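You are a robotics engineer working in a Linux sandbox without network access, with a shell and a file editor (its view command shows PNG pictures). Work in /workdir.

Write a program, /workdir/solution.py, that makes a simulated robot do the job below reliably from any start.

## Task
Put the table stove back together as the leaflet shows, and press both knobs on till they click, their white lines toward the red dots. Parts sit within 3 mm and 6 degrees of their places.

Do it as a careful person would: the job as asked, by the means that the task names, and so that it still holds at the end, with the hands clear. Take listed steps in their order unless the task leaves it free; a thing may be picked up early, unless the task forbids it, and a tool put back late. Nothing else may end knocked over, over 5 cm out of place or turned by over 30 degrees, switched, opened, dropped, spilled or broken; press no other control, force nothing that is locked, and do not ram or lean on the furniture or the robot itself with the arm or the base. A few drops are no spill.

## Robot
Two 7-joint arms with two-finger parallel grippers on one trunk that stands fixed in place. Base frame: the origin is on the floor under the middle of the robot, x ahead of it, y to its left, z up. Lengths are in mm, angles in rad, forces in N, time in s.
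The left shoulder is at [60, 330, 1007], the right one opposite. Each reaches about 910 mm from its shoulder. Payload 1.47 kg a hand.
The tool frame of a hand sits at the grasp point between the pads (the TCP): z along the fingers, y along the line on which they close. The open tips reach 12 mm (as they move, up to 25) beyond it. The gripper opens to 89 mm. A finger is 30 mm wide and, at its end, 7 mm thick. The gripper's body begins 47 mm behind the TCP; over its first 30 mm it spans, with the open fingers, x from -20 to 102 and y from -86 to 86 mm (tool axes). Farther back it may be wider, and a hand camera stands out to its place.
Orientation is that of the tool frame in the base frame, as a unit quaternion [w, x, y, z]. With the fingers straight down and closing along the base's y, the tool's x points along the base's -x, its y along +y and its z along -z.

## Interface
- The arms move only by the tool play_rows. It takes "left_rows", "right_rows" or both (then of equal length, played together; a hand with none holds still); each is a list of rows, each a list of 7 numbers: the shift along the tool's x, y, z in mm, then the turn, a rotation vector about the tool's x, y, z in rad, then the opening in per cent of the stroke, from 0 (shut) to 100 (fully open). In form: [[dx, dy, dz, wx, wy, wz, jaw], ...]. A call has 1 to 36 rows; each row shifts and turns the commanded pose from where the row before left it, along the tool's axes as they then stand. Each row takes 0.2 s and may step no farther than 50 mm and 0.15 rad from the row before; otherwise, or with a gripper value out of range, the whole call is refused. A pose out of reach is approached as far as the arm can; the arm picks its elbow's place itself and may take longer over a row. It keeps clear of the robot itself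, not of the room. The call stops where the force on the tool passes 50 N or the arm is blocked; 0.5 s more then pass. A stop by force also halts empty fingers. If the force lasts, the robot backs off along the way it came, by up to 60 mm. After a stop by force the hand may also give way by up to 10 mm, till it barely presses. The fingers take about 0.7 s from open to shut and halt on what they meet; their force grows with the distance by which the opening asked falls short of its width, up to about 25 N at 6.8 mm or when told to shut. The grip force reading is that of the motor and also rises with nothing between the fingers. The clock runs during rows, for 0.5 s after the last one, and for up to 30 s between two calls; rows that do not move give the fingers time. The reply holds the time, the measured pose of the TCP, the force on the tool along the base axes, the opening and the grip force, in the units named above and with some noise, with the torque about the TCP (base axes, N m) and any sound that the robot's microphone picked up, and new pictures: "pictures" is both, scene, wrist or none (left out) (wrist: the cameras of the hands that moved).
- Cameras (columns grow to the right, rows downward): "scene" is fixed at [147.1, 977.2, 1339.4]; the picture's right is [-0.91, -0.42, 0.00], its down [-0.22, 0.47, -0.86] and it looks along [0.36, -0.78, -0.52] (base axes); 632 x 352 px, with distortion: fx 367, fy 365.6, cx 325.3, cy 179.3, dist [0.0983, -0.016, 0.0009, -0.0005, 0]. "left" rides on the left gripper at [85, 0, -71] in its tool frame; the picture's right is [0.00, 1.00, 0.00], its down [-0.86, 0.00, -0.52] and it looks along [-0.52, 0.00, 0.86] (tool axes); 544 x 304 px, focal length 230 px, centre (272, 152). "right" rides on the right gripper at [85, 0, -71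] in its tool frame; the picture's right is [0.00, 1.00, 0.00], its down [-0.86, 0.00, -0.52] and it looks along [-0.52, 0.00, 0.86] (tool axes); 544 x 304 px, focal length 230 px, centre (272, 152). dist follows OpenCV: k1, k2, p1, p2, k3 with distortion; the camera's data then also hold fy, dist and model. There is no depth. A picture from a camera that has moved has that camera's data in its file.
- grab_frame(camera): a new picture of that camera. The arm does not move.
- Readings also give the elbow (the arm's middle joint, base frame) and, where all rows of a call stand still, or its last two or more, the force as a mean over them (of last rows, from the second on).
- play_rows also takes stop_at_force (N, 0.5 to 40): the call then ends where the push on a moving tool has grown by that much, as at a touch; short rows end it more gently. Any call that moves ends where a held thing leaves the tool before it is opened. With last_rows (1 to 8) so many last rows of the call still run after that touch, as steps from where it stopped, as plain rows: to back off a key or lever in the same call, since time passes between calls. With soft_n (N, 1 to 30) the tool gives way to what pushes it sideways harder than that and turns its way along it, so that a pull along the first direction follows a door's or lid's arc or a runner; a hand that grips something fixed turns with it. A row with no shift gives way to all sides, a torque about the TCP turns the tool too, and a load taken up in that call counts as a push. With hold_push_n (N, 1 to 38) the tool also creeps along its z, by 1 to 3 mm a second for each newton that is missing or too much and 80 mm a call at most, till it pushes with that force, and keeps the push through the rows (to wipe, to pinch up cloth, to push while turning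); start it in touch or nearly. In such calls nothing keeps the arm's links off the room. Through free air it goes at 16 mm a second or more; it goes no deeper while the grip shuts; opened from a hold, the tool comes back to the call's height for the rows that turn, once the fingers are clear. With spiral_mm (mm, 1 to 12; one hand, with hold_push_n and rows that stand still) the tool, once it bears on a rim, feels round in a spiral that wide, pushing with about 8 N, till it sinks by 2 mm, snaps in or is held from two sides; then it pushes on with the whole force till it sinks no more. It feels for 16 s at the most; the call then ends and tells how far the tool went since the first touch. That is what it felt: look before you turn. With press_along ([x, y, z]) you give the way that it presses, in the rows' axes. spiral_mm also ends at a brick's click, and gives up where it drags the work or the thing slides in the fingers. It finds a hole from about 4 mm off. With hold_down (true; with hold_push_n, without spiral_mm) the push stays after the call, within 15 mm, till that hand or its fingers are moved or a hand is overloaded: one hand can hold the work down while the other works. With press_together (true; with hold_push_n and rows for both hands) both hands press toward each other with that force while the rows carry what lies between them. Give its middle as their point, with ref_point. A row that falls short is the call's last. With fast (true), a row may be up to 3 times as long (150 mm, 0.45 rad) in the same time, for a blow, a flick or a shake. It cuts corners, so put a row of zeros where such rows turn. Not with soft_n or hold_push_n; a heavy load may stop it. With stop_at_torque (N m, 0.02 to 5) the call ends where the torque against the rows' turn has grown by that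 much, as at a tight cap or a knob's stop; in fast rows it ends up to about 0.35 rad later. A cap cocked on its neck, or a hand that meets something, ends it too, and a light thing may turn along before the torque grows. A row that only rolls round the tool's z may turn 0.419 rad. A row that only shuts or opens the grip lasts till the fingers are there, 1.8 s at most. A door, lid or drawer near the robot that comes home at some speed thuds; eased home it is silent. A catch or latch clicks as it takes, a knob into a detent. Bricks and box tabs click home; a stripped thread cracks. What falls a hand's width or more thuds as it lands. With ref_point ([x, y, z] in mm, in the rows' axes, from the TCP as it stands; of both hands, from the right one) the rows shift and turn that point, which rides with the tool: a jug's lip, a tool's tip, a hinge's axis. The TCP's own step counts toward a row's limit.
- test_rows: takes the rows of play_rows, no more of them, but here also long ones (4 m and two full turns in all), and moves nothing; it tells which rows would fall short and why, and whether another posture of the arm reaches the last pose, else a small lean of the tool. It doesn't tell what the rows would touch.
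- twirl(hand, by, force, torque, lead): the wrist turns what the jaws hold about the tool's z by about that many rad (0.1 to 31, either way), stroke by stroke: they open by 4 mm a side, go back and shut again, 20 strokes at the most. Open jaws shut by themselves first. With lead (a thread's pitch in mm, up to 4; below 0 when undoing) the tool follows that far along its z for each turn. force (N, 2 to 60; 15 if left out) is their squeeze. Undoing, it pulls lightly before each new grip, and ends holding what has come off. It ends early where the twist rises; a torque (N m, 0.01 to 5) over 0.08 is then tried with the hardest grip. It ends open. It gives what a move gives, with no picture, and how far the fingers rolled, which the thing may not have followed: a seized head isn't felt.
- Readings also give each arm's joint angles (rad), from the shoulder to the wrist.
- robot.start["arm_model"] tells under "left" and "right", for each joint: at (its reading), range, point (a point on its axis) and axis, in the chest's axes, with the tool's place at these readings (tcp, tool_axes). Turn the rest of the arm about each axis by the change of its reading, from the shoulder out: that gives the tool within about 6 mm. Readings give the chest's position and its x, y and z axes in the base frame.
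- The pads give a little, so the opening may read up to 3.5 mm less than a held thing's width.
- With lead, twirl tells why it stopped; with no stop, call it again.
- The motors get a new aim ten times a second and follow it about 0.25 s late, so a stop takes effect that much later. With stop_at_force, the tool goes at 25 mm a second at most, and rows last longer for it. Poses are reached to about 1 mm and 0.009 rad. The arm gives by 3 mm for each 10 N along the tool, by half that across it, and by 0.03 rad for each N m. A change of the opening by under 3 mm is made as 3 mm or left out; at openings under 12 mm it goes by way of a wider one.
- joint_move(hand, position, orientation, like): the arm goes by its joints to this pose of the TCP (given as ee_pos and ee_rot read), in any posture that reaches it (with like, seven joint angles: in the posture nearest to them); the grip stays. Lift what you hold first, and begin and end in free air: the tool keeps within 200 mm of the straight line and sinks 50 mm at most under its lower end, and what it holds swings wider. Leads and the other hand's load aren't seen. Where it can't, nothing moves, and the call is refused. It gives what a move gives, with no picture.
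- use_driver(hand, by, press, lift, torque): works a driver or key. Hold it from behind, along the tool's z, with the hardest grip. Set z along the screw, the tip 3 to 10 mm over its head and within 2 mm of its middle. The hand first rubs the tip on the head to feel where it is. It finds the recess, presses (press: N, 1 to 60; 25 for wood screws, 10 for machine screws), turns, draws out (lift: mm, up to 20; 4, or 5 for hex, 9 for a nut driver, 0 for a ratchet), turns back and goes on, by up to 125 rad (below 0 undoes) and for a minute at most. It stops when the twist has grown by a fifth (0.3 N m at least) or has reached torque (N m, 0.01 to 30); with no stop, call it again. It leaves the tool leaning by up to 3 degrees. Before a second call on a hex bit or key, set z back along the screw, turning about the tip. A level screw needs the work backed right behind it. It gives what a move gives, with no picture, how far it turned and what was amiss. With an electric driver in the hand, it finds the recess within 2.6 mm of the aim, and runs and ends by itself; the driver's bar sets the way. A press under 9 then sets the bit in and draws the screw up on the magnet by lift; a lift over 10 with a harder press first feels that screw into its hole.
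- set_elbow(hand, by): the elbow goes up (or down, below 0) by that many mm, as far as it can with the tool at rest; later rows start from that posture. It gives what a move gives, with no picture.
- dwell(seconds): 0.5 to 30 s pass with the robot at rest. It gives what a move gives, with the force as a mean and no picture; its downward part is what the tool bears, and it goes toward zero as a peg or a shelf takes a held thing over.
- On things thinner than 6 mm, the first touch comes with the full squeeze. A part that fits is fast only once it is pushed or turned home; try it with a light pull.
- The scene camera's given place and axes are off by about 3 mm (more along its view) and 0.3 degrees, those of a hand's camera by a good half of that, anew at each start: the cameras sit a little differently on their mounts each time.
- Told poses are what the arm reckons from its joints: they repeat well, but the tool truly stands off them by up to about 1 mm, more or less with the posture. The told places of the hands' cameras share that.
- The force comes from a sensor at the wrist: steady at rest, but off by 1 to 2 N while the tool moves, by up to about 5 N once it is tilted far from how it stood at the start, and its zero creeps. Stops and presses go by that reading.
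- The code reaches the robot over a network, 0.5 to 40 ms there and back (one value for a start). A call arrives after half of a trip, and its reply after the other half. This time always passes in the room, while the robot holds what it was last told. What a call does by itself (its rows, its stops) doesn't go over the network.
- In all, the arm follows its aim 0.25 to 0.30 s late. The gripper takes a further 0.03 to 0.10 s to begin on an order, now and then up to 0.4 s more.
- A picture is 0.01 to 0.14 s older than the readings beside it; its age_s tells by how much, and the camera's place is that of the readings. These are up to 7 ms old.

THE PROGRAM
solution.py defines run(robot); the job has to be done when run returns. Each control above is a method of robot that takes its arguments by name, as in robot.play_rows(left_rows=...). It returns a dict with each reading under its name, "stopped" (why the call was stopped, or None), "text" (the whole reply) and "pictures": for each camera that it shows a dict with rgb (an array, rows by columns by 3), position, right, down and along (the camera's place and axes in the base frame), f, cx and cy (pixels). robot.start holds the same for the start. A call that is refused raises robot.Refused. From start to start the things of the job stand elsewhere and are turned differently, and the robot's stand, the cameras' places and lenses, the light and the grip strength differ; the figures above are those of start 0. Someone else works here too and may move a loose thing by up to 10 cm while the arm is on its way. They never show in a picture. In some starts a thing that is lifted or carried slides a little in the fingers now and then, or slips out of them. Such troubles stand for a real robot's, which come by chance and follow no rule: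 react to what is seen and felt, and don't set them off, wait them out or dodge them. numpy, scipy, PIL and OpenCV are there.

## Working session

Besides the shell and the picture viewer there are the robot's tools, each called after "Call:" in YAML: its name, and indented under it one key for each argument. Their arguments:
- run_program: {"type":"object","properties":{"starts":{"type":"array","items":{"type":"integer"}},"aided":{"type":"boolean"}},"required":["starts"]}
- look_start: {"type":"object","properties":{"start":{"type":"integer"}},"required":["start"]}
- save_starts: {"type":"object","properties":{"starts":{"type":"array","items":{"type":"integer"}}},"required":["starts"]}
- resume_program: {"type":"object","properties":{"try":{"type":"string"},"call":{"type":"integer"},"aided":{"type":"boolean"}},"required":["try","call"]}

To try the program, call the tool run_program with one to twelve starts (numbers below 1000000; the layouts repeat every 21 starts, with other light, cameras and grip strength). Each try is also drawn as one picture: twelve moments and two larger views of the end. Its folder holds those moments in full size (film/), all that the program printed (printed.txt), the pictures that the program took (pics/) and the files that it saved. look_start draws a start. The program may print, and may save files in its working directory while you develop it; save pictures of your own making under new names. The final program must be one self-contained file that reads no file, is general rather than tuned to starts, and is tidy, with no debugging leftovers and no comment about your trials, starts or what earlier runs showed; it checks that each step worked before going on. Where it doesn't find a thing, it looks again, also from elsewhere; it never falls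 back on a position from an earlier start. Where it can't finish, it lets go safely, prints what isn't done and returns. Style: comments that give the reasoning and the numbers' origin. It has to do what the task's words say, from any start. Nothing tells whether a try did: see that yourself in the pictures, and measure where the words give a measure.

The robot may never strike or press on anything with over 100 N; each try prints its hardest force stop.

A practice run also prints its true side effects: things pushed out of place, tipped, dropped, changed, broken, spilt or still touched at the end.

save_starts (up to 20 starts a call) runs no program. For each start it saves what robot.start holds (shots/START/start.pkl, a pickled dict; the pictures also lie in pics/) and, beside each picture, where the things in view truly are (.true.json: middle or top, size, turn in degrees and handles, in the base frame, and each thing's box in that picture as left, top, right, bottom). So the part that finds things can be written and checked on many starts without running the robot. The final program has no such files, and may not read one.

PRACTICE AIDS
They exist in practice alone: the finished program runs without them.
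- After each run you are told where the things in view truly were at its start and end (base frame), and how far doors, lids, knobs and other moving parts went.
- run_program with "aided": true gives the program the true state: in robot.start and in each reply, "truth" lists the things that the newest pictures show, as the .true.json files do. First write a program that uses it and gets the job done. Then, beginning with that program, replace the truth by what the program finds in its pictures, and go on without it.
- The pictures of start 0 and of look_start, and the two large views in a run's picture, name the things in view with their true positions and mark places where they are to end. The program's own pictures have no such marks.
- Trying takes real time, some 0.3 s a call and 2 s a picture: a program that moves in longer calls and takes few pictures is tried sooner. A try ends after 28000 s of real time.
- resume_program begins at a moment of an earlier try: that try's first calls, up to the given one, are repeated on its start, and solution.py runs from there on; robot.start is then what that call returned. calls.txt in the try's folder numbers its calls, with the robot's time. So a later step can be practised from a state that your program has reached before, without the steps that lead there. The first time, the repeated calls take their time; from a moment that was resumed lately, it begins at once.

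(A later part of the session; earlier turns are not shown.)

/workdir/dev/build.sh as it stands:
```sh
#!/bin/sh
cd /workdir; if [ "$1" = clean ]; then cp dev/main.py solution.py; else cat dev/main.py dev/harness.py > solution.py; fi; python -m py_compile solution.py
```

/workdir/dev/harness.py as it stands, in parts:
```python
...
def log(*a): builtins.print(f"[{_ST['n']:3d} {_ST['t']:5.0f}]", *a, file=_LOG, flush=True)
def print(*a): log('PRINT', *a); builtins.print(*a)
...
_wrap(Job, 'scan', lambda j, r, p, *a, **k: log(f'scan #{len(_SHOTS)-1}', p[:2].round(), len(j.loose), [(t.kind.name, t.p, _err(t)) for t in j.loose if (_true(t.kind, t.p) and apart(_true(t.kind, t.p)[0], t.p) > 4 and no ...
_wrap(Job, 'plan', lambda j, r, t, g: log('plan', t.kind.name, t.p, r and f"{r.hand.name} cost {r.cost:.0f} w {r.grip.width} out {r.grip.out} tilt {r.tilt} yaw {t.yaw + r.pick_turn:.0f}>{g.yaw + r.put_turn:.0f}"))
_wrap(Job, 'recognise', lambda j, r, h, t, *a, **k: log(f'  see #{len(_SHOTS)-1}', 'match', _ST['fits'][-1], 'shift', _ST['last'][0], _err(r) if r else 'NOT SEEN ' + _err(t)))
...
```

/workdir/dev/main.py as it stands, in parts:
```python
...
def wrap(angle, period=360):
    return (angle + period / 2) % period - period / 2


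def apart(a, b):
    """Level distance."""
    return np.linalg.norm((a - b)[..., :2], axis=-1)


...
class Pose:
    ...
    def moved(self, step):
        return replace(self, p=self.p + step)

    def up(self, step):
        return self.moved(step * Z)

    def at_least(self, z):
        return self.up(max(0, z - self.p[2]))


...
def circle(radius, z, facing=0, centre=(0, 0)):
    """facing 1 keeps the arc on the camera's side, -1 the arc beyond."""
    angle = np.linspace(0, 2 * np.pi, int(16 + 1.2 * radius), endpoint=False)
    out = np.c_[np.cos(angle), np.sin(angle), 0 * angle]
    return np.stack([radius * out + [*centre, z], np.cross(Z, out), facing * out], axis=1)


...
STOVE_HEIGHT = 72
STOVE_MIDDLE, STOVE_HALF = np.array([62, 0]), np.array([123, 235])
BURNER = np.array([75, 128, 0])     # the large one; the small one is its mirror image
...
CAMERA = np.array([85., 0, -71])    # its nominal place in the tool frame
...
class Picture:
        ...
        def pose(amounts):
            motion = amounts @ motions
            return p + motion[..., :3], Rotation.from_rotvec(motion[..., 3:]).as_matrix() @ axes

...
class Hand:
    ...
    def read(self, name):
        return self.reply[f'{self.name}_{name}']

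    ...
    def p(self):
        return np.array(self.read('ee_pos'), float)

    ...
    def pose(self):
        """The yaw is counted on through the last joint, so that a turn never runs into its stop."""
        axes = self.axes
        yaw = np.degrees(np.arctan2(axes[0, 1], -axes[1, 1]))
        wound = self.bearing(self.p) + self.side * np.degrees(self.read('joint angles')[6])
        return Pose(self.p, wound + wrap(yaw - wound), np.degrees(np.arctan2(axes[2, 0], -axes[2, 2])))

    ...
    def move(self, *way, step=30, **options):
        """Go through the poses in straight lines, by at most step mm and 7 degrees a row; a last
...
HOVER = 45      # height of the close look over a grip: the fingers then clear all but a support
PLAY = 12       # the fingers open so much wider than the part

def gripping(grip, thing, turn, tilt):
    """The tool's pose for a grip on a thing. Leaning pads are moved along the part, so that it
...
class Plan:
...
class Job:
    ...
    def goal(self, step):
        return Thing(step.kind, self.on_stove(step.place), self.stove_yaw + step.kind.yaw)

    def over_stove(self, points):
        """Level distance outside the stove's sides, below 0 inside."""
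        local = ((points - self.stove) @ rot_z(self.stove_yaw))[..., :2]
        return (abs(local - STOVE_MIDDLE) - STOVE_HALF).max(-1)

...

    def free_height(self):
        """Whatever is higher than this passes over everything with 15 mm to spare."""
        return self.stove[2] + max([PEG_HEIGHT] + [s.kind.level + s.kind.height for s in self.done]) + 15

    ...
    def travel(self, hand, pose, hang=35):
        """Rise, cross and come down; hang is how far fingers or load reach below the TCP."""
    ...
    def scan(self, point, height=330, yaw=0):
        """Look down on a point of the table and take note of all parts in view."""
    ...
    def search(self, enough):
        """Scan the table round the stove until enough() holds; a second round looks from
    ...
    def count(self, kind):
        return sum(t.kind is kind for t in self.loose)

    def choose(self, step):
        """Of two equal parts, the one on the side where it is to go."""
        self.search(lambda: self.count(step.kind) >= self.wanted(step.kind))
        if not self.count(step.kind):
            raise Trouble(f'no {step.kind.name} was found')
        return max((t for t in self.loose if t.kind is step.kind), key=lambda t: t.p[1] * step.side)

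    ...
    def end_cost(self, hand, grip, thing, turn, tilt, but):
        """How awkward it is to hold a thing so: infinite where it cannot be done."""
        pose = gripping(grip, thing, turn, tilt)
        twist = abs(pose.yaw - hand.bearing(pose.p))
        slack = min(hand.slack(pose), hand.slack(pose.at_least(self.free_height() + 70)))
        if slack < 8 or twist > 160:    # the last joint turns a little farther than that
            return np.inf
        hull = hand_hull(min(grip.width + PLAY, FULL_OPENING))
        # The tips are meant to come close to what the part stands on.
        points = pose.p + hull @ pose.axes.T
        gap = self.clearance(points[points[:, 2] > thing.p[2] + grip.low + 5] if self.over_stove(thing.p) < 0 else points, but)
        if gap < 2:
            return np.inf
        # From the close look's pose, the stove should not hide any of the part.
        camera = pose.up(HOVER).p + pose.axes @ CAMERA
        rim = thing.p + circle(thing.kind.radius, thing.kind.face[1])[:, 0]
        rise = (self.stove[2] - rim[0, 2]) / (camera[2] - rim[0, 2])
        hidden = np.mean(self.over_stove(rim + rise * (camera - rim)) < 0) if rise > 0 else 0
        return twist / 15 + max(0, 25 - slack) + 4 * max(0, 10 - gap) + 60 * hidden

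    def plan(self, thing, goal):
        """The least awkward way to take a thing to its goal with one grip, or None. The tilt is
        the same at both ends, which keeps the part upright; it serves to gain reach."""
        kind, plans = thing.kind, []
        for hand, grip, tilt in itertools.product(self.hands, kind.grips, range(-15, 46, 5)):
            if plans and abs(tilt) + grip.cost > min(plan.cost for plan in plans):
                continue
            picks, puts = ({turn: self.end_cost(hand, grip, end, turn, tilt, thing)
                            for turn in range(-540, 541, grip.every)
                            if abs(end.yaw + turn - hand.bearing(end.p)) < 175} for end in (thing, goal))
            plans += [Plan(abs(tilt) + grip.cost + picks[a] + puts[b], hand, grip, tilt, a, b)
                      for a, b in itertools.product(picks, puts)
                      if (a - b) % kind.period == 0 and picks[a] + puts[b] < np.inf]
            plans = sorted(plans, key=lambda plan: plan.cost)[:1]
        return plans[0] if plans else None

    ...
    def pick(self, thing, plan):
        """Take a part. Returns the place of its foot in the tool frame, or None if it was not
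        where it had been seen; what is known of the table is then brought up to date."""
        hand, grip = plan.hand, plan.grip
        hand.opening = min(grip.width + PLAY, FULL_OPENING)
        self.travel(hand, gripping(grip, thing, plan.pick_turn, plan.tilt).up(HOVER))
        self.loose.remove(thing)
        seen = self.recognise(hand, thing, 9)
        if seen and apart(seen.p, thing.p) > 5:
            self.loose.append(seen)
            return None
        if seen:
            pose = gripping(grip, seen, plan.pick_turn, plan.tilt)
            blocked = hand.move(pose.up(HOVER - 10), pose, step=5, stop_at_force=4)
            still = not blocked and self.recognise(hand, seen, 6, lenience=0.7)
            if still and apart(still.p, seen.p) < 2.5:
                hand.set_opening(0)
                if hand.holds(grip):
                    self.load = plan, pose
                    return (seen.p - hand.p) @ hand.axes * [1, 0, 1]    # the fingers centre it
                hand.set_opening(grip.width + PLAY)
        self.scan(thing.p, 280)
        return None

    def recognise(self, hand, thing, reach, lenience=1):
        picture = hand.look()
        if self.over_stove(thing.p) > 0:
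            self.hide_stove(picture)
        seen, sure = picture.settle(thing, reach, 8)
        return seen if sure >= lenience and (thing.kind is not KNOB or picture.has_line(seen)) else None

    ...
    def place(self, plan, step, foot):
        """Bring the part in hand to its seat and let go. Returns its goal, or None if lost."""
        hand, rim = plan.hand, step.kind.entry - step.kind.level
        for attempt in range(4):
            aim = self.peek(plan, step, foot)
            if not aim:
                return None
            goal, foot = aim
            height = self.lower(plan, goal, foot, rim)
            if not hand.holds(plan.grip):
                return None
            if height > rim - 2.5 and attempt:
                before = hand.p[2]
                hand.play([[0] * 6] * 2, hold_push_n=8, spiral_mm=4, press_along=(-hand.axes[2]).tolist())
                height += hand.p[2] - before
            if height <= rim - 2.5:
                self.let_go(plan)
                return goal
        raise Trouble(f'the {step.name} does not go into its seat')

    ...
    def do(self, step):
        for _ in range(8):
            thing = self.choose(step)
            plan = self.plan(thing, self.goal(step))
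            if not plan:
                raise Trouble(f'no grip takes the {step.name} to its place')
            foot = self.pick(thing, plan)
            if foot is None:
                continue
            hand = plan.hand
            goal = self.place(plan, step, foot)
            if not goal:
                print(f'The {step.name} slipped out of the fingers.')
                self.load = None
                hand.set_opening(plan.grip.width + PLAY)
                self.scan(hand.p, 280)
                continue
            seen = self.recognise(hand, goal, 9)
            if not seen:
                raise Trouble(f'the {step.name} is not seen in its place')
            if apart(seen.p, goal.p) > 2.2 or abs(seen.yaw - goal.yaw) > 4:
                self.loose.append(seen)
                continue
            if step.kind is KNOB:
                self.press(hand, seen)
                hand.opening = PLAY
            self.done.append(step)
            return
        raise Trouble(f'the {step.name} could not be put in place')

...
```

View /workdir/view/a.png

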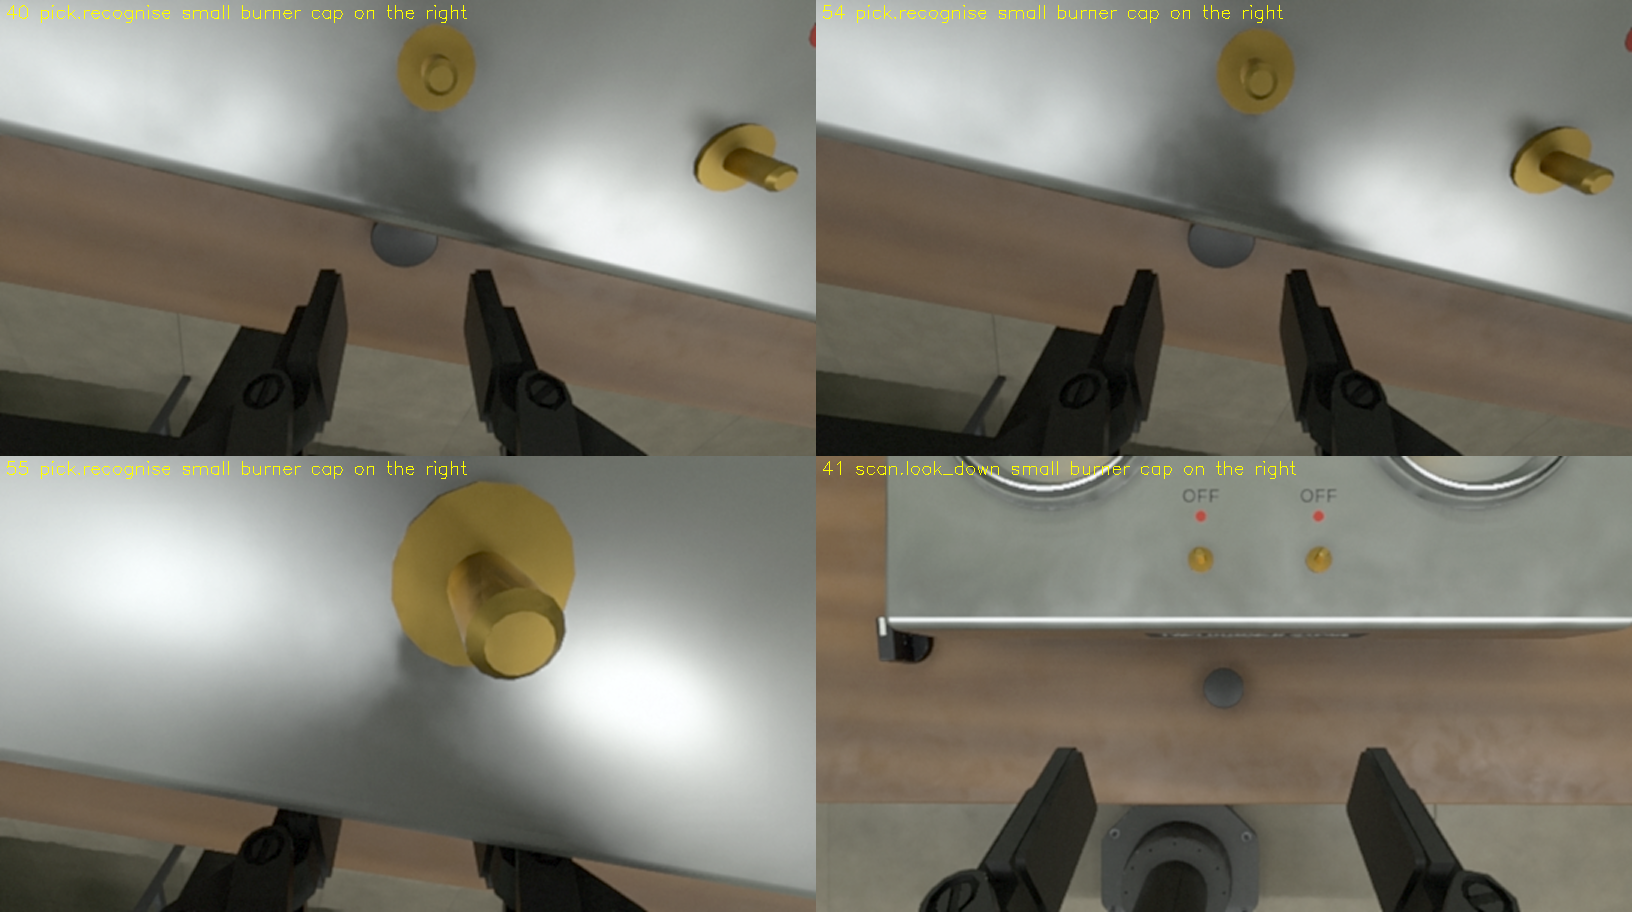

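```bash
cd /workdir && python - <<'E'
s=open('dev/main.py').read()
def rep(a,b):
    global s
    assert s.count(a)==1,(s.count(a),a)
    s=s.replace(a,b)
rep("np.array([62, 0]), np.array([123, 235])","np.array([57, 0]), np.array([126, 235])")
a=s.index("        # From the close look's pose, the stove should not hide");b=s.index("    def plan(self")
s=s[:a]+'''        hidden = self.hidden(thing, pose) + self.hidden(thing, pose.up(HOVER))
        return twist / 15 + max(0, 25 - slack) + 4 * max(0, 10 - gap) + 15 * hidden

'''+s[b:]
rep('''    def free_height(self):''','''    def hidden(self, thing, pose):
        """The share of a thing's foot that the stove hides from the camera of a hand at this pose."""
        camera, rim = pose.p + pose.axes @ CAMERA, thing.p + circle(thing.kind.radius, 0)[:, 0]
        rise = (self.stove[2] - thing.p[2]) / (camera[2] - thing.p[2])
        return np.mean(self.over_stove(rim + rise * (camera - rim)) < 0) if rise > 0.1 else 0

    def free_height(self):''')
rep('''    def plan(self, thing, goal):
        """The least awkward way to take a thing to its goal with one grip, or None. The tilt is
        the same at both ends, which keeps the part upright; it serves to gain reach."""''','''    def plan(self, thing, goal, tried=()):
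        """The least awkward way to take a thing to its goal with one grip, or None. The tilt is
        the same at both ends, which keeps the part upright; it serves to gain reach. Yaws that
        have been tried in vain are avoided, so that the next look is from another side."""''')
rep('''            plans += [Plan(''','''            for turn in picks:
                picks[turn] += 20 * sum(abs(wrap(thing.yaw + turn - yaw)) < 40 for yaw in tried)
            plans += [Plan(''')
rep('''        self.travel(hand, gripping(grip, thing, plan.pick_turn, plan.tilt).up(HOVER))
''','''        view = gripping(grip, thing, plan.pick_turn, plan.tilt).up(HOVER)
        if self.hidden(thing, view) > 0.2:
            view = view.moved((thing.p - view.p - view.axes @ CAMERA) * [0.8, 0.8, 0]).at_least(self.free_height() + 35)
        self.travel(hand, view)
''')
rep('''            blocked = hand.move(pose.up(HOVER - 10), pose, step=5, stop_at_force=4)
            still = not blocked and self.recognise(hand, seen, 6, lenience=0.7)
            if still and apart(still.p, seen.p) < 2.5:
''','''            if apart(hand.p, pose.p) > 8:
                self.travel(hand, pose.up(HOVER))
            blocked = hand.move(pose.up(HOVER - 10), pose, step=5, stop_at_force=4)
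            still = seen if blocked or self.hidden(seen, pose) > 0.2 else self.recognise(hand, seen, 6, lenience=0.7)
            if not blocked and still and apart(still.p, seen.p) < 2.5:
''')
rep('''        for attempt in range(4):
            aim =''','''        for _ in range(3):
            aim =''')
rep('''            if height > rim - 2.5 and attempt:
''','''            if height > SEATED:
''')
rep("            if height <= rim - 2.5:","            if height <= SEATED:")
rep("PLAY = 12 ","SEATED = 3      # half the height of the lowest rim that a part could be standing on\nPLAY = 12 ")
rep('''        for _ in range(8):
            thing = self.choose(step)
            plan = self.plan(thing, self.goal(step))''','''        tried = []
        for _ in range(8):
            thing = self.choose(step)
            plan = self.plan(thing, self.goal(step), tried)''')
rep('''            if foot is None:
                continue
''','''            if foot is None:
                tried.append(thing.yaw + plan.pick_turn)
                continue
''')
open('dev/main.py','w').write(s)
h=open('dev/harness.py').read()
h=h.replace("lambda j, r, t, g: log('plan'","lambda j, r, t, g, *a: log('plan'")
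open('dev/harness.py','w').write(h)
E
dev/build.sh
cat > dev/sum.py <<'E'
import sys,glob,re
for d in sorted(glob.glob(f'/workdir/runs/{sys.argv[1]}_*'),key=lambda d:int(d.split('start')[1])):
    L=open(d+'/log.txt').read().split('\n');print('==',d.split('/')[-1],L[-2][:30])
    for l in L:
        m=re.search(r'lower (-?[\d.]+)',l);c=re.search(r'cost (\d+)',l)
        if re.search(r'NOT SEEN|SLID|LOST|TILT|Stopped|slipped|Error|line \d+|None|scan.*\[\(',l) or ('!' in l and 'snap' not in l and 'since the first' not in l) or (m and abs(float(m[1]))>2 and not 8<float(m[1])<10) or (c and int(c[1])>45): print(l[:int(sys.argv[2]) if len(sys.argv)>2 else 200])
E
```

```text
(no output)
```

Call:
run_program:
  starts: [4,7,8,9,10,11,12,13,14,15]
  aided: true

```text
start 4: the program ran to its end; ended at 485 s after 229 calls; force stops 0; side effects: none; picture: runs/015_start4/film.png
truly, at the start (base frame, mm): drip dish middle [591.0, 287.0, 746.0], turned 42.0 degrees; large burner cup middle [485.0, 104.0, 752.0], turned 115.0 degrees; large burner ring middle [514.0, -50.0, 748.0], turned -88.0 degrees; large burner cap middle [507.0, -300.0, 748.0], turned 13.0 degrees; pan support middle [805.0, 255.0, 769.0], turned -149.0 degrees; drip dish middle [585.0, -544.0, 746.0], turned -83.0 degrees; small burner cup middle [510.0, -186.0, 752.0], turned -82.0 degrees; small burner ring middle [493.0, -385.0, 748.0], turned 115.0 degrees; small burner cap middle [531.0, -128.0, 748.0], turned -93.0 degrees; pan support middle [809.0, -533.0, 769.0], turned -56.0 degrees; stove knob middle [568.0, 128.0, 752.0], turned -85.0 degrees; stove knob middle [664.0, -428.0, 752.0], turned 79.0 degrees; table stove middle [701.0, -150.0, 783.0], turned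 -90.0 degrees
truly, at the end (base frame, mm): drip dish middle [712.0, -22.0, 818.0], turned 15.0 degrees; large burner cup middle [712.0, -22.0, 826.0], turned 115.0 degrees; large burner ring middle [712.0, -22.0, 840.0], turned -83.0 degrees; large burner cap middle [712.0, -21.0, 849.0], turned 43.0 degrees; pan support middle [712.0, -22.0, 841.0], turned -180.0 degrees; drip dish middle [712.0, -279.0, 818.0], turned -69.0 degrees; small burner cup middle [712.0, -279.0, 826.0], turned -97.0 degrees; small burner ring middle [713.0, -279.0, 840.0], turned 113.0 degrees; small burner cap middle [713.0, -278.0, 849.0], turned 85.0 degrees; pan support middle [712.0, -279.0, 841.0], turned 0.0 degrees; stove knob middle [610.0, -114.0, 826.0], turned -90.0 degrees; stove knob middle [610.0, -186.0, 826.0], turned -90.0 degrees
The small burner cup on the right slipped out of the fingers.
The stove is together, and both knobs have clicked.

start 7: the program ran to its end; ended at 417 s after 195 calls; force stops 0; side effects: none; picture: runs/015_start7/film.png
truly, at the start (base frame, mm): drip dish middle [508.0, 383.0, 746.0], turned -16.0 degrees; large burner cup middle [512.0, 169.0, 752.0], turned 1.0 degrees; large burner ring middle [506.0, 92.0, 748.0], turned -87.0 degrees; large burner cap middle [517.0, -116.0, 748.0], turned -87.0 degrees; pan support middle [734.0, 396.0, 769.0], turned 158.0 degrees; drip dish middle [616.0, -369.0, 746.0], turned -170.0 degrees; small burner cup middle [488.0, -50.0, 752.0], turned 108.0 degrees; small burner ring middle [521.0, -207.0, 748.0], turned -88.0 degrees; small burner cap middle [482.0, 12.0, 748.0], turned -97.0 degrees; pan support middle [820.0, -369.0, 769.0], turned -119.0 degrees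; stove knob middle [485.0, 246.0, 752.0], turned 133.0 degrees; stove knob middle [492.0, -294.0, 752.0], turned 2.0 degrees; table stove middle [701.0, 0.0, 783.0], turned -90.0 degrees
truly, at the end (base frame, mm): drip dish middle [712.0, 128.0, 818.0], turned -31.0 degrees; large burner cup middle [712.0, 127.0, 826.0], turned 31.0 degrees; large burner ring middle [713.0, 127.0, 840.0], turned -72.0 degrees; large burner cap middle [712.0, 127.0, 849.0], turned -72.0 degrees; pan support middle [712.0, 127.0, 841.0], turned 90.0 degrees; drip dish middle [713.0, -128.0, 818.0], turned -155.0 degrees; small burner cup middle [712.0, -128.0, 826.0], turned 63.0 degrees; small burner ring middle [712.0, -127.0, 840.0], turned -103.0 degrees; small burner cap middle [712.0, -127.0, 849.0], turned -127.0 degrees; pan support middle [712.0, -127.0, 841.0], turned -90.0 degrees; stove knob middle [610.0, 36.0, 826.0], turned -90.0 degrees; stove knob middle [610.0, -36.0, 826.0], turned -90.0 degrees
The stove is together, and both knobs have clicked.

start 8: the program ran to its end; ended at 404 s after 192 calls; force stops 0; side effects: none; picture: runs/015_start8/film.png
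truly, at the start (base frame, mm): drip dish middle [567.0, 354.0, 746.0], turned -2.0 degrees; large burner cup middle [443.0, 132.0, 752.0], turned -82.0 degrees; large burner ring middle [464.0, 48.0, 748.0], turned -168.0 degrees; large burner cap middle [470.0, -161.0, 748.0], turned 33.0 degrees; pan support middle [829.0, 348.0, 769.0], turned -90.0 degrees; drip dish middle [489.0, -489.0, 746.0], turned -12.0 degrees; small burner cup middle [451.0, -94.0, 752.0], turned -92.0 degrees; small burner ring middle [478.0, -247.0, 748.0], turned -92.0 degrees; small burner cap middle [432.0, -28.0, 748.0], turned -22.0 degrees; pan support middle [686.0, -491.0, 769.0], turned 74.0 degrees; stove knob middle [459.0, 284.0, 752.0], turned -58.0 degrees; stove knob middle [433.0, -356.0, 752.0], turned 108.0 degrees; table stove middle [651.0, -50.0, 783.0], turned -90.0 degrees
truly, at the end (base frame, mm): drip dish middle [663.0, 78.0, 818.0], turned -33.0 degrees; large burner cup middle [663.0, 78.0, 826.0], turned -82.0 degrees; large burner ring middle [663.0, 78.0, 840.0], turned -168.0 degrees; large burner cap middle [664.0, 78.0, 849.0], turned 168.0 degrees; pan support middle [663.0, 79.0, 841.0], turned 180.0 degrees; drip dish middle [662.0, -178.0, 818.0], turned 18.0 degrees; small burner cup middle [662.0, -178.0, 826.0], turned -48.0 degrees; small burner ring middle [663.0, -178.0, 840.0], turned 119.0 degrees; small burner cap middle [663.0, -177.0, 849.0], turned -52.0 degrees; pan support middle [662.0, -178.0, 841.0], turned 90.0 degrees; stove knob middle [560.0, -14.0, 826.0], turned -90.0 degrees; stove knob middle [560.0, -86.0, 826.0], turned -90.0 degrees
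The stove is together, and both knobs have clicked.

start 9: the program ran to its end; ended at 419 s after 200 calls; force stops 0; side effects: none; picture: runs/015_start9/film.png
truly, at the start (base frame, mm): drip dish middle [460.0, 424.0, 746.0], turned -82.0 degrees; large burner cup middle [594.0, 399.0, 752.0], turned 143.0 degrees; large burner ring middle [441.0, 84.0, 748.0], turned -78.0 degrees; large burner cap middle [444.0, -217.0, 748.0], turned -107.0 degrees; pan support middle [808.0, 295.0, 769.0], turned -91.0 degrees; drip dish middle [507.0, -531.0, 746.0], turned -10.0 degrees; small burner cup middle [416.0, -94.0, 752.0], turned -94.0 degrees; small burner ring middle [561.0, -354.0, 748.0], turned 89.0 degrees; small burner cap middle [435.0, 9.0, 748.0], turned -90.0 degrees; pan support middle [748.0, -469.0, 769.0], turned -40.0 degrees; stove knob middle [499.0, 285.0, 752.0], turned -136.0 degrees; stove knob middle [466.0, -307.0, 752.0], turned -77.0 degrees; table stove middle [651.0, -50.0, 783.0], turned -90.0 degrees
truly, at the end (base frame, mm): drip dish middle [662.0, 77.0, 818.0], turned -172.0 degrees; large burner cup middle [661.0, 77.0, 826.0], turned 109.0 degrees; large burner ring middle [662.0, 77.0, 840.0], turned -78.0 degrees; large burner cap middle [662.0, 77.0, 849.0], turned -77.0 degrees; pan support middle [663.0, 76.0, 841.0], turned -90.0 degrees; drip dish middle [663.0, -178.0, 818.0], turned 33.0 degrees; small burner cup middle [663.0, -178.0, 826.0], turned -110.0 degrees; small burner ring middle [663.0, -178.0, 840.0], turned 149.0 degrees; small burner cap middle [664.0, -178.0, 849.0], turned -120.0 degrees; pan support middle [663.0, -178.0, 841.0], turned -1.0 degrees; stove knob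 middle [560.0, -14.0, 826.0], turned -90.0 degrees; stove knob middle [560.0, -86.0, 826.0], turned -90.0 degrees
The stove is together, and both knobs have clicked.

start 10: the program ran to its end; ended at 381 s after 188 calls; force stops 0; side effects: none; picture: runs/015_start10/film.png
truly, at the start (base frame, mm): drip dish middle [540.0, 313.0, 746.0], turned -51.0 degrees; large burner cup middle [465.0, 91.0, 752.0], turned -92.0 degrees; large burner ring middle [467.0, -47.0, 748.0], turned -87.0 degrees; large burner cap middle [456.0, -291.0, 748.0], turned -87.0 degrees; pan support middle [771.0, 286.0, 769.0], turned 68.0 degrees; drip dish middle [510.0, -642.0, 746.0], turned -69.0 degrees; small burner cup middle [440.0, -199.0, 752.0], turned 24.0 degrees; small burner ring middle [445.0, -370.0, 748.0], turned -99.0 degrees; small burner cap middle [444.0, -119.0, 748.0], turned 114.0 degrees; pan support middle [720.0, -586.0, 769.0], turned -7.0 degrees; stove knob middle [681.0, 126.0, 752.0], turned 168.0 degrees; stove knob middle [544.0, -444.0, 752.0], turned -82.0 degrees; table stove middle [651.0, -150.0, 783.0], turned -90.0 degrees
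truly, at the end (base frame, mm): drip dish middle [662.0, -22.0, 818.0], turned -81.0 degrees; large burner cup middle [662.0, -22.0, 826.0], turned -76.0 degrees; large burner ring middle [663.0, -21.0, 840.0], turned 137.0 degrees; large burner cap middle [663.0, -21.0, 849.0], turned -88.0 degrees; pan support middle [662.0, -22.0, 841.0], turned 0.0 degrees; drip dish middle [662.0, -279.0, 818.0], turned -39.0 degrees; small burner cup middle [662.0, -278.0, 826.0], turned 9.0 degrees; small burner ring middle [663.0, -277.0, 840.0], turned -100.0 degrees; small burner cap middle [663.0, -276.0, 849.0], turned 84.0 degrees; pan support middle [662.0, -279.0, 841.0], turned 90.0 degrees; stove knob middle [560.0, -114.0, 826.0], turned -90.0 degrees; stove knob middle [560.0, -186.0, 826.0], turned -90.0 degrees
The stove is together, and both knobs have clicked.

start 11: the program ran to its end; ended at 412 s after 198 calls; force stops 0; side effects: none; picture: runs/015_start11/film.png
truly, at the start (base frame, mm): drip dish middle [565.0, 316.0, 746.0], turned 107.0 degrees; large burner cup middle [457.0, 135.0, 752.0], turned -90.0 degrees; large burner ring middle [453.0, 52.0, 748.0], turned -103.0 degrees; large burner cap middle [455.0, -393.0, 748.0], turned -141.0 degrees; pan support middle [839.0, 379.0, 769.0], turned 124.0 degrees; drip dish middle [476.0, -540.0, 746.0], turned -93.0 degrees; small burner cup middle [465.0, -98.0, 752.0], turned -41.0 degrees; small burner ring middle [422.0, -264.0, 748.0], turned 148.0 degrees; small burner cap middle [481.0, -34.0, 748.0], turned 1.0 degrees; pan support middle [651.0, -468.0, 769.0], turned 95.0 degrees; stove knob middle [421.0, 266.0, 752.0], turned -150.0 degrees; stove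 knob middle [577.0, -324.0, 752.0], turned 23.0 degrees; table stove middle [651.0, -50.0, 783.0], turned -90.0 degrees
truly, at the end (base frame, mm): drip dish middle [663.0, 77.0, 818.0], turned 77.0 degrees; large burner cup middle [663.0, 78.0, 826.0], turned -75.0 degrees; large burner ring middle [664.0, 78.0, 840.0], turned -104.0 degrees; large burner cap middle [664.0, 78.0, 849.0], turned -95.0 degrees; pan support middle [663.0, 79.0, 841.0], turned 90.0 degrees; drip dish middle [663.0, -178.0, 818.0], turned -48.0 degrees; small burner cup middle [662.0, -178.0, 826.0], turned -56.0 degrees; small burner ring middle [663.0, -178.0, 840.0], turned 148.0 degrees; small burner cap middle [663.0, -178.0, 849.0], turned -164.0 degrees; pan support middle [663.0, -178.0, 841.0], turned -180.0 degrees; stove knob middle [560.0, -14.0, 826.0], turned -90.0 degrees; stove knob middle [560.0, -86.0, 826.0], turned -90.0 degrees
The pan support on the left slipped out of the fingers.
The stove is together, and both knobs have clicked.

start 12: the program ran to its end; ended at 240 s after 80 calls; force stops 0; side effects: none; picture: runs/015_start12/film.png
truly, at the start (base frame, mm): drip dish middle [588.0, 303.0, 746.0], turned -56.0 degrees; large burner cup middle [503.0, 62.0, 752.0], turned -86.0 degrees; large burner ring middle [510.0, -25.0, 748.0], turned 163.0 degrees; large burner cap middle [490.0, -232.0, 748.0], turned -90.0 degrees; pan support middle [811.0, 260.0, 769.0], turned -82.0 degrees; drip dish middle [513.0, -587.0, 746.0], turned 39.0 degrees; small burner cup middle [512.0, -141.0, 752.0], turned 108.0 degrees; small burner ring middle [495.0, -302.0, 748.0], turned -94.0 degrees; small burner cap middle [618.0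, -430.0, 748.0], turned -126.0 degrees; pan support middle [733.0, -584.0, 769.0], turned 49.0 degrees; stove knob middle [486.0, 139.0, 752.0], turned -168.0 degrees; stove knob middle [520.0, -373.0, 752.0], turned -84.0 degrees; table stove middle [701.0, -100.0, 783.0], turned -90.0 degrees
truly, at the end (base frame, mm): drip dish middle [712.0, 27.0, 818.0], turned -86.0 degrees; large burner cup middle [652.0, 28.0, 833.0], turned -101.0 degrees; large burner ring middle [510.0, -25.0, 748.0], turned 163.0 degrees; large burner cap middle [490.0, -232.0, 748.0], turned -90.0 degrees; pan support middle [811.0, 260.0, 769.0], turned -82.0 degrees; drip dish middle [712.0, -228.0, 818.0], turned 84.0 degrees; small burner cup middle [512.0, -141.0, 752.0], turned 108.0 degrees; small burner ring middle [495.0, -302.0, 748.0], turned -94.0 degrees; small burner cap middle [618.0, -430.0, 748.0], turned -126.0 degrees; pan support middle [733.0, -584.0, 769.0], turned 49.0 degrees; stove knob middle [486.0, 139.0, 752.0], turned -168.0 degrees; stove knob middle [520.0, -373.0, 752.0], turned -84.0 degrees
Stopped: the large burner cup on the left does not go into its seat. Not done: large burner cup on the left, small burner cup on the right, large burner ring on the left, small burner ring on the right, large burner cap on the left, small burner cap on the right, pan support on the left, pan support on the right, knob on the left, knob on the right

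start 13: the program ran to its end; ended at 423 s after 202 calls; force stops 0; side effects: none; picture: runs/015_start13/film.png
truly, at the start (base frame, mm): drip dish middle [487.0, 465.0, 746.0], turned 51.0 degrees; large burner cup middle [443.0, 139.0, 752.0], turned 120.0 degrees; large burner ring middle [458.0, 45.0, 748.0], turned -97.0 degrees; large burner cap middle [458.0, -178.0, 748.0], turned -76.0 degrees; pan support middle [707.0, 363.0, 769.0], turned -58.0 degrees; drip dish middle [487.0, -485.0, 746.0], turned 165.0 degrees; small burner cup middle [462.0, -105.0, 752.0], turned 170.0 degrees; small burner ring middle [471.0, -336.0, 748.0], turned -105.0 degrees; small burner cap middle [473.0, -23.0, 748.0], turned 177.0 degrees; pan support middle [680.0, -439.0, 769.0], turned -166.0 degrees; stove knob middle [460.0, 263.0, 752.0], turned -129.0 degrees; stove knob middle [436.0, -267.0, 752.0], turned -77.0 degrees; table stove middle [651.0, -50.0, 783.0], turned -90.0 degrees
truly, at the end (base frame, mm): drip dish middle [663.0, 77.0, 818.0], turned 21.0 degrees; large burner cup middle [662.0, 77.0, 826.0], turned 135.0 degrees; large burner ring middle [662.0, 77.0, 840.0], turned -83.0 degrees; large burner cap middle [662.0, 77.0, 849.0], turned -121.0 degrees; pan support middle [663.0, 77.0, 841.0], turned -91.0 degrees; drip dish middle [663.0, -178.0, 818.0], turned -120.0 degrees; small burner cup middle [661.0, -178.0, 826.0], turned 152.0 degrees; small burner ring middle [661.0, -178.0, 840.0], turned -90.0 degrees; small burner cap middle [661.0, -178.0, 849.0], turned 27.0 degrees; pan support middle [662.0, -178.0, 841.0], turned -90.0 degrees; stove knob middle [560.0, -14.0, 826.0], turned -90.0 degrees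; stove knob middle [560.0, -86.0, 826.0], turned -90.0 degrees
The stove is together, and both knobs have clicked.

start 14: the program ran to its end; ended at 422 s after 194 calls; force stops 0; side effects: none; picture: runs/015_start14/film.png
truly, at the start (base frame, mm): drip dish middle [576.0, 460.0, 746.0], turned 152.0 degrees; large burner cup middle [468.0, 154.0, 752.0], turned -92.0 degrees; large burner ring middle [511.0, 65.0, 748.0], turned -74.0 degrees; large burner cap middle [523.0, -111.0, 748.0], turned -104.0 degrees; pan support middle [829.0, 381.0, 769.0], turned 51.0 degrees; drip dish middle [534.0, -407.0, 746.0], turned -82.0 degrees; small burner cup middle [488.0, -12.0, 752.0], turned -100.0 degrees; small burner ring middle [520.0, -186.0, 748.0], turned -81.0 degrees; small burner cap middle [532.0, 165.0, 748.0], turned 163.0 degrees; pan support middle [724.0, -441.0, 769.0], turned -9.0 degrees; stove knob middle [529.0, 238.0, 752.0], turned 155.0 degrees; stove knob middle [498.0, -294.0, 752.0], turned 73.0 degrees; table stove middle [701.0, 0.0, 783.0], turned -90.0 degrees
truly, at the end (base frame, mm): drip dish middle [713.0, 127.0, 818.0], turned 122.0 degrees; large burner cup middle [712.0, 128.0, 826.0], turned -77.0 degrees; large burner ring middle [713.0, 127.0, 840.0], turned -60.0 degrees; large burner cap middle [712.0, 127.0, 849.0], turned 61.0 degrees; pan support middle [713.0, 128.0, 841.0], turned 0.0 degrees; drip dish middle [712.0, -127.0, 818.0], turned -52.0 degrees; small burner cup middle [712.0, -128.0, 826.0], turned -118.0 degrees; small burner ring middle [713.0, -127.0, 840.0], turned -36.0 degrees; small burner cap middle [713.0, -126.0, 849.0], turned 133.0 degrees; pan support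 middle [712.0, -128.0, 841.0], turned 90.0 degrees; stove knob middle [610.0, 36.0, 826.0], turned -91.0 degrees; stove knob middle [610.0, -36.0, 826.0], turned -90.0 degrees
The stove is together, and both knobs have clicked.

start 15: the program ran to its end; ended at 404 s after 184 calls; force stops 0; side effects: none; picture: runs/015_start15/film.png
truly, at the start (base frame, mm): drip dish middle [526.0, 496.0, 746.0], turned -145.0 degrees; large burner cup middle [472.0, 240.0, 752.0], turned -91.0 degrees; large burner ring middle [453.0, 156.0, 748.0], turned -83.0 degrees; large burner cap middle [451.0, -75.0, 748.0], turned -70.0 degrees; pan support middle [770.0, 481.0, 769.0], turned -94.0 degrees; drip dish middle [477.0, -351.0, 746.0], turned 92.0 degrees; small burner cup middle [427.0, 0.0, 752.0], turned -95.0 degrees; small burner ring middle [431.0, -153.0, 748.0], turned -90.0 degrees; small burner cap middle [445.0, 333.0, 748.0], turned 65.0 degrees; pan support middle [716.0, -378.0, 769.0], turned 14.0 degrees; stove knob middle [580.0, 346.0, 752.0], turned 50.0 degrees; stove knob middle [436.0, -221.0, 752.0], turned -59.0 degrees; table stove middle [652.0, 50.0, 783.0], turned -90.0 degrees
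truly, at the end (base frame, mm): drip dish middle [663.0, 178.0, 818.0], turned -175.0 degrees; large burner cup middle [662.0, 178.0, 826.0], turned 60.0 degrees; large burner ring middle [662.0, 177.0, 840.0], turned -68.0 degrees; large burner cap middle [663.0, 177.0, 849.0], turned -40.0 degrees; pan support middle [663.0, 177.0, 841.0], turned -180.0 degrees; drip dish middle [662.0, -77.0, 818.0], turned 122.0 degrees; small burner cup middle [662.0, -78.0, 826.0], turned -103.0 degrees; small burner ring middle [662.0, -77.0, 840.0], turned -105.0 degrees; small burner cap middle [662.0, -78.0, 849.0], turned -8.0 degrees; pan support middle [662.0, -77.0, 841.0], turned 91.0 degrees; stove knob middle [560.0, 86.0, 827.0], turned -92.0 degrees; stove knob middle [436.0, -221.0, 752.0], turned -59.0 degrees
Stopped: a knob does not click. Not done: knob on the left, knob on the right
```

```bash
cd /workdir; ls; ls runs; wc -l dev/main.py; cat dev/build.sh; cat dev/harness.py
```

```text
__pycache__
dev
pics
runs
shots
solution.py
start0
view
003_start0
004_start0
005_start0
006_start0
007_start0
008_start0
008_start17
008_start5
009_start0
010_start0
011_start1
011_start10
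011_start2
011_start3
011_start4
011_start6
012_start0
013_start5
014_start1
014_start4
015_start10
015_start11
015_start12
015_start13
015_start14
015_start15
015_start4
015_start7
015_start8
015_start9
897 dev/main.py
#!/bin/sh
cd /workdir; if [ "$1" = clean ]; then cp dev/main.py solution.py; else cat dev/main.py dev/harness.py > solution.py; fi; python -m py_compile solution.py

# ======================= development harness =======================
import pickle, builtins, sys, traceback, time as _time
np.set_printoptions(precision=1, suppress=True, linewidth=200)
_LOG = open('log.txt', 'w'); _SHOTS = []; _ST = dict(truth=[], t=0, n=0)
def log(*a): builtins.print(f"[{_ST['n']:3d} {_ST['t']:5.0f}]", *a, file=_LOG, flush=True)
def print(*a): log('PRINT', *a); builtins.print(*a)
def _true(kind, near):
    nm = 'stove knob' if kind.name == 'knob' else kind.name
    T = [t for t in _ST['truth'] if t['name'] == nm]
    if not T: return None
    t = min(T, key=lambda t: np.linalg.norm(np.array(t['centre']) - near))
    return np.array(t['centre']) - [0, 0, kind.height / 2], t['yaw'] + (90 if kind is KNOB else 45), t['tilt']
def _err(th):
    t = _true(th.kind, th.p)
    if not t: return 'no truth'
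    return f"err {th.p - t[0]}" + ('' if th.kind.round else f" yaw {wrap(th.yaw - t[1], th.kind.period):.1f}") + (f' TILT {t[2]}' if t[2] else '')
class _Proxy:
    def __init__(s, r): s._r = r; s.start = r.start; s.Refused = r.Refused
    def __getattr__(s, name):
        f = getattr(s._r, name)
        def call(**k):
            r = f(**k); _ST['n'] += 1; _ST['t'] = r.get('time', _ST['t'])
            if 'truth' in r: _ST['truth'] = r['truth']
            _ST['reply'] = r
            t = [l for l in r['text'].split('\n') if not l.startswith(('left_', 'right_', 'time', 'chest')) and 'allow a turn' not in l and 'as was asked' not in l]
            if t and name != 'grab_frame' and not ('stop_at_force' in k and len(t) == 1 and 'grew' in t[0]): log('   !', name, [l[:170] for l in t])
            return r
        return call
def _wrap(cls, name, after):
    f = getattr(cls, name)
    def g(self, *a, **k):
        r = f(self, *a, **k); after(self, r, *a, **k); return r
    setattr(cls, name, g)
def _looked(h, pic):
    tag = sys._getframe(2).f_code.co_name; up = sys._getframe(3).f_code.co_name
    if up == 'g': up = sys._getframe(4).f_code.co_name
    r = _ST['reply']
    _SHOTS.append(dict(tag=f"{up}.{tag} {_ST.get('step','')}", hand=h.name, pic=r['pictures'][h.name], truth=r.get('truth', []), p=h.p, R=h.axes, width=h.read('gripper_width'),
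                       mount=h.axes.T @ (pic.origin - h.p) - CAMERA, time=_ST['t'], call=_ST['n'], stove=(_ST['job'].stove, _ST['job'].stove_yaw)))
_wrap(Hand, 'look', _looked)
def _fitted(p, r, *a, **k): _ST.setdefault('fits', []).append(round(r[1], 2)); _ST['last'] = r
_wrap(Picture, 'fit', _fitted)
_wrap(Job, 'find_stove', lambda j, r, h: log('stove', j.stove, round(j.stove_yaw, 2), 'mount', np.median(h.mount_errors, 0), [t['centre'] for t in _ST['truth'] if t['name'] == 'table stove']))
_wrap(Job, 'scan', lambda j, r, p, *a, **k: log(f'scan #{len(_SHOTS)-1}', p[:2].round(), len(j.loose), [(t.kind.name, t.p, _err(t)) for t in j.loose if (_true(t.kind, t.p) and apart(_true(t.kind, t.p)[0], t.p) > 4 and not (t.kind in (DISH, KNOB, SUPPORT) and apart(_true(t.kind, t.p)[0], t.p) > 300))]))
_wrap(Job, 'plan', lambda j, r, t, g, *a: log('plan', t.kind.name, t.p, r and f"{r.hand.name} cost {r.cost:.0f} w {r.grip.width} out {r.grip.out} tilt {r.tilt} yaw {t.yaw + r.pick_turn:.0f}>{g.yaw + r.put_turn:.0f}"))
_wrap(Job, 'recognise', lambda j, r, h, t, *a, **k: log(f'  see #{len(_SHOTS)-1}', 'match', _ST['fits'][-1], 'shift', _ST['last'][0], _err(r) if r else 'NOT SEEN ' + _err(t)))
def _peeked(j, r, plan, step, foot):
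    h = plan.hand; t = _true(step.kind, h.p)
    if not r: return log('  peek LOST', t)
    d = (t[0] - h.p) @ h.axes - foot if t else 0 * Z
    log(f'  peek #{len(_SHOTS)-1}', _ST['fits'][-2:], 'seat', r[0].p - j.goal(step).p, 'sunk', _ST['last'][0], 'w', h.read('gripper_width'), 'true slide', d, 'tilt', t and t[2], 'SLID' if np.linalg.norm(d) > 1.8 else '')
_wrap(Job, 'peek', _peeked)
_wrap(Job, 'lower', lambda j, r, plan, *a: log('  lower', round(r, 1), plan.hand.read('ft_force')))
_do = Job.do
def _do2(j, step): _ST['step'] = step.name; _do(j, step)
Job.do = _do2
_init = Job.__init__
def _init2(j, r): _init(j, r); _ST['job'] = j
Job.__init__ = _init2
_run = run
def run(robot):
    t0 = _time.process_time()
    try: _run(_Proxy(robot))
    except Exception: log(traceback.format_exc()); raise
    finally: log('cpu', _time.process_time() - t0); pickle.dump(_SHOTS, open('shots.pkl', 'wb'))
```

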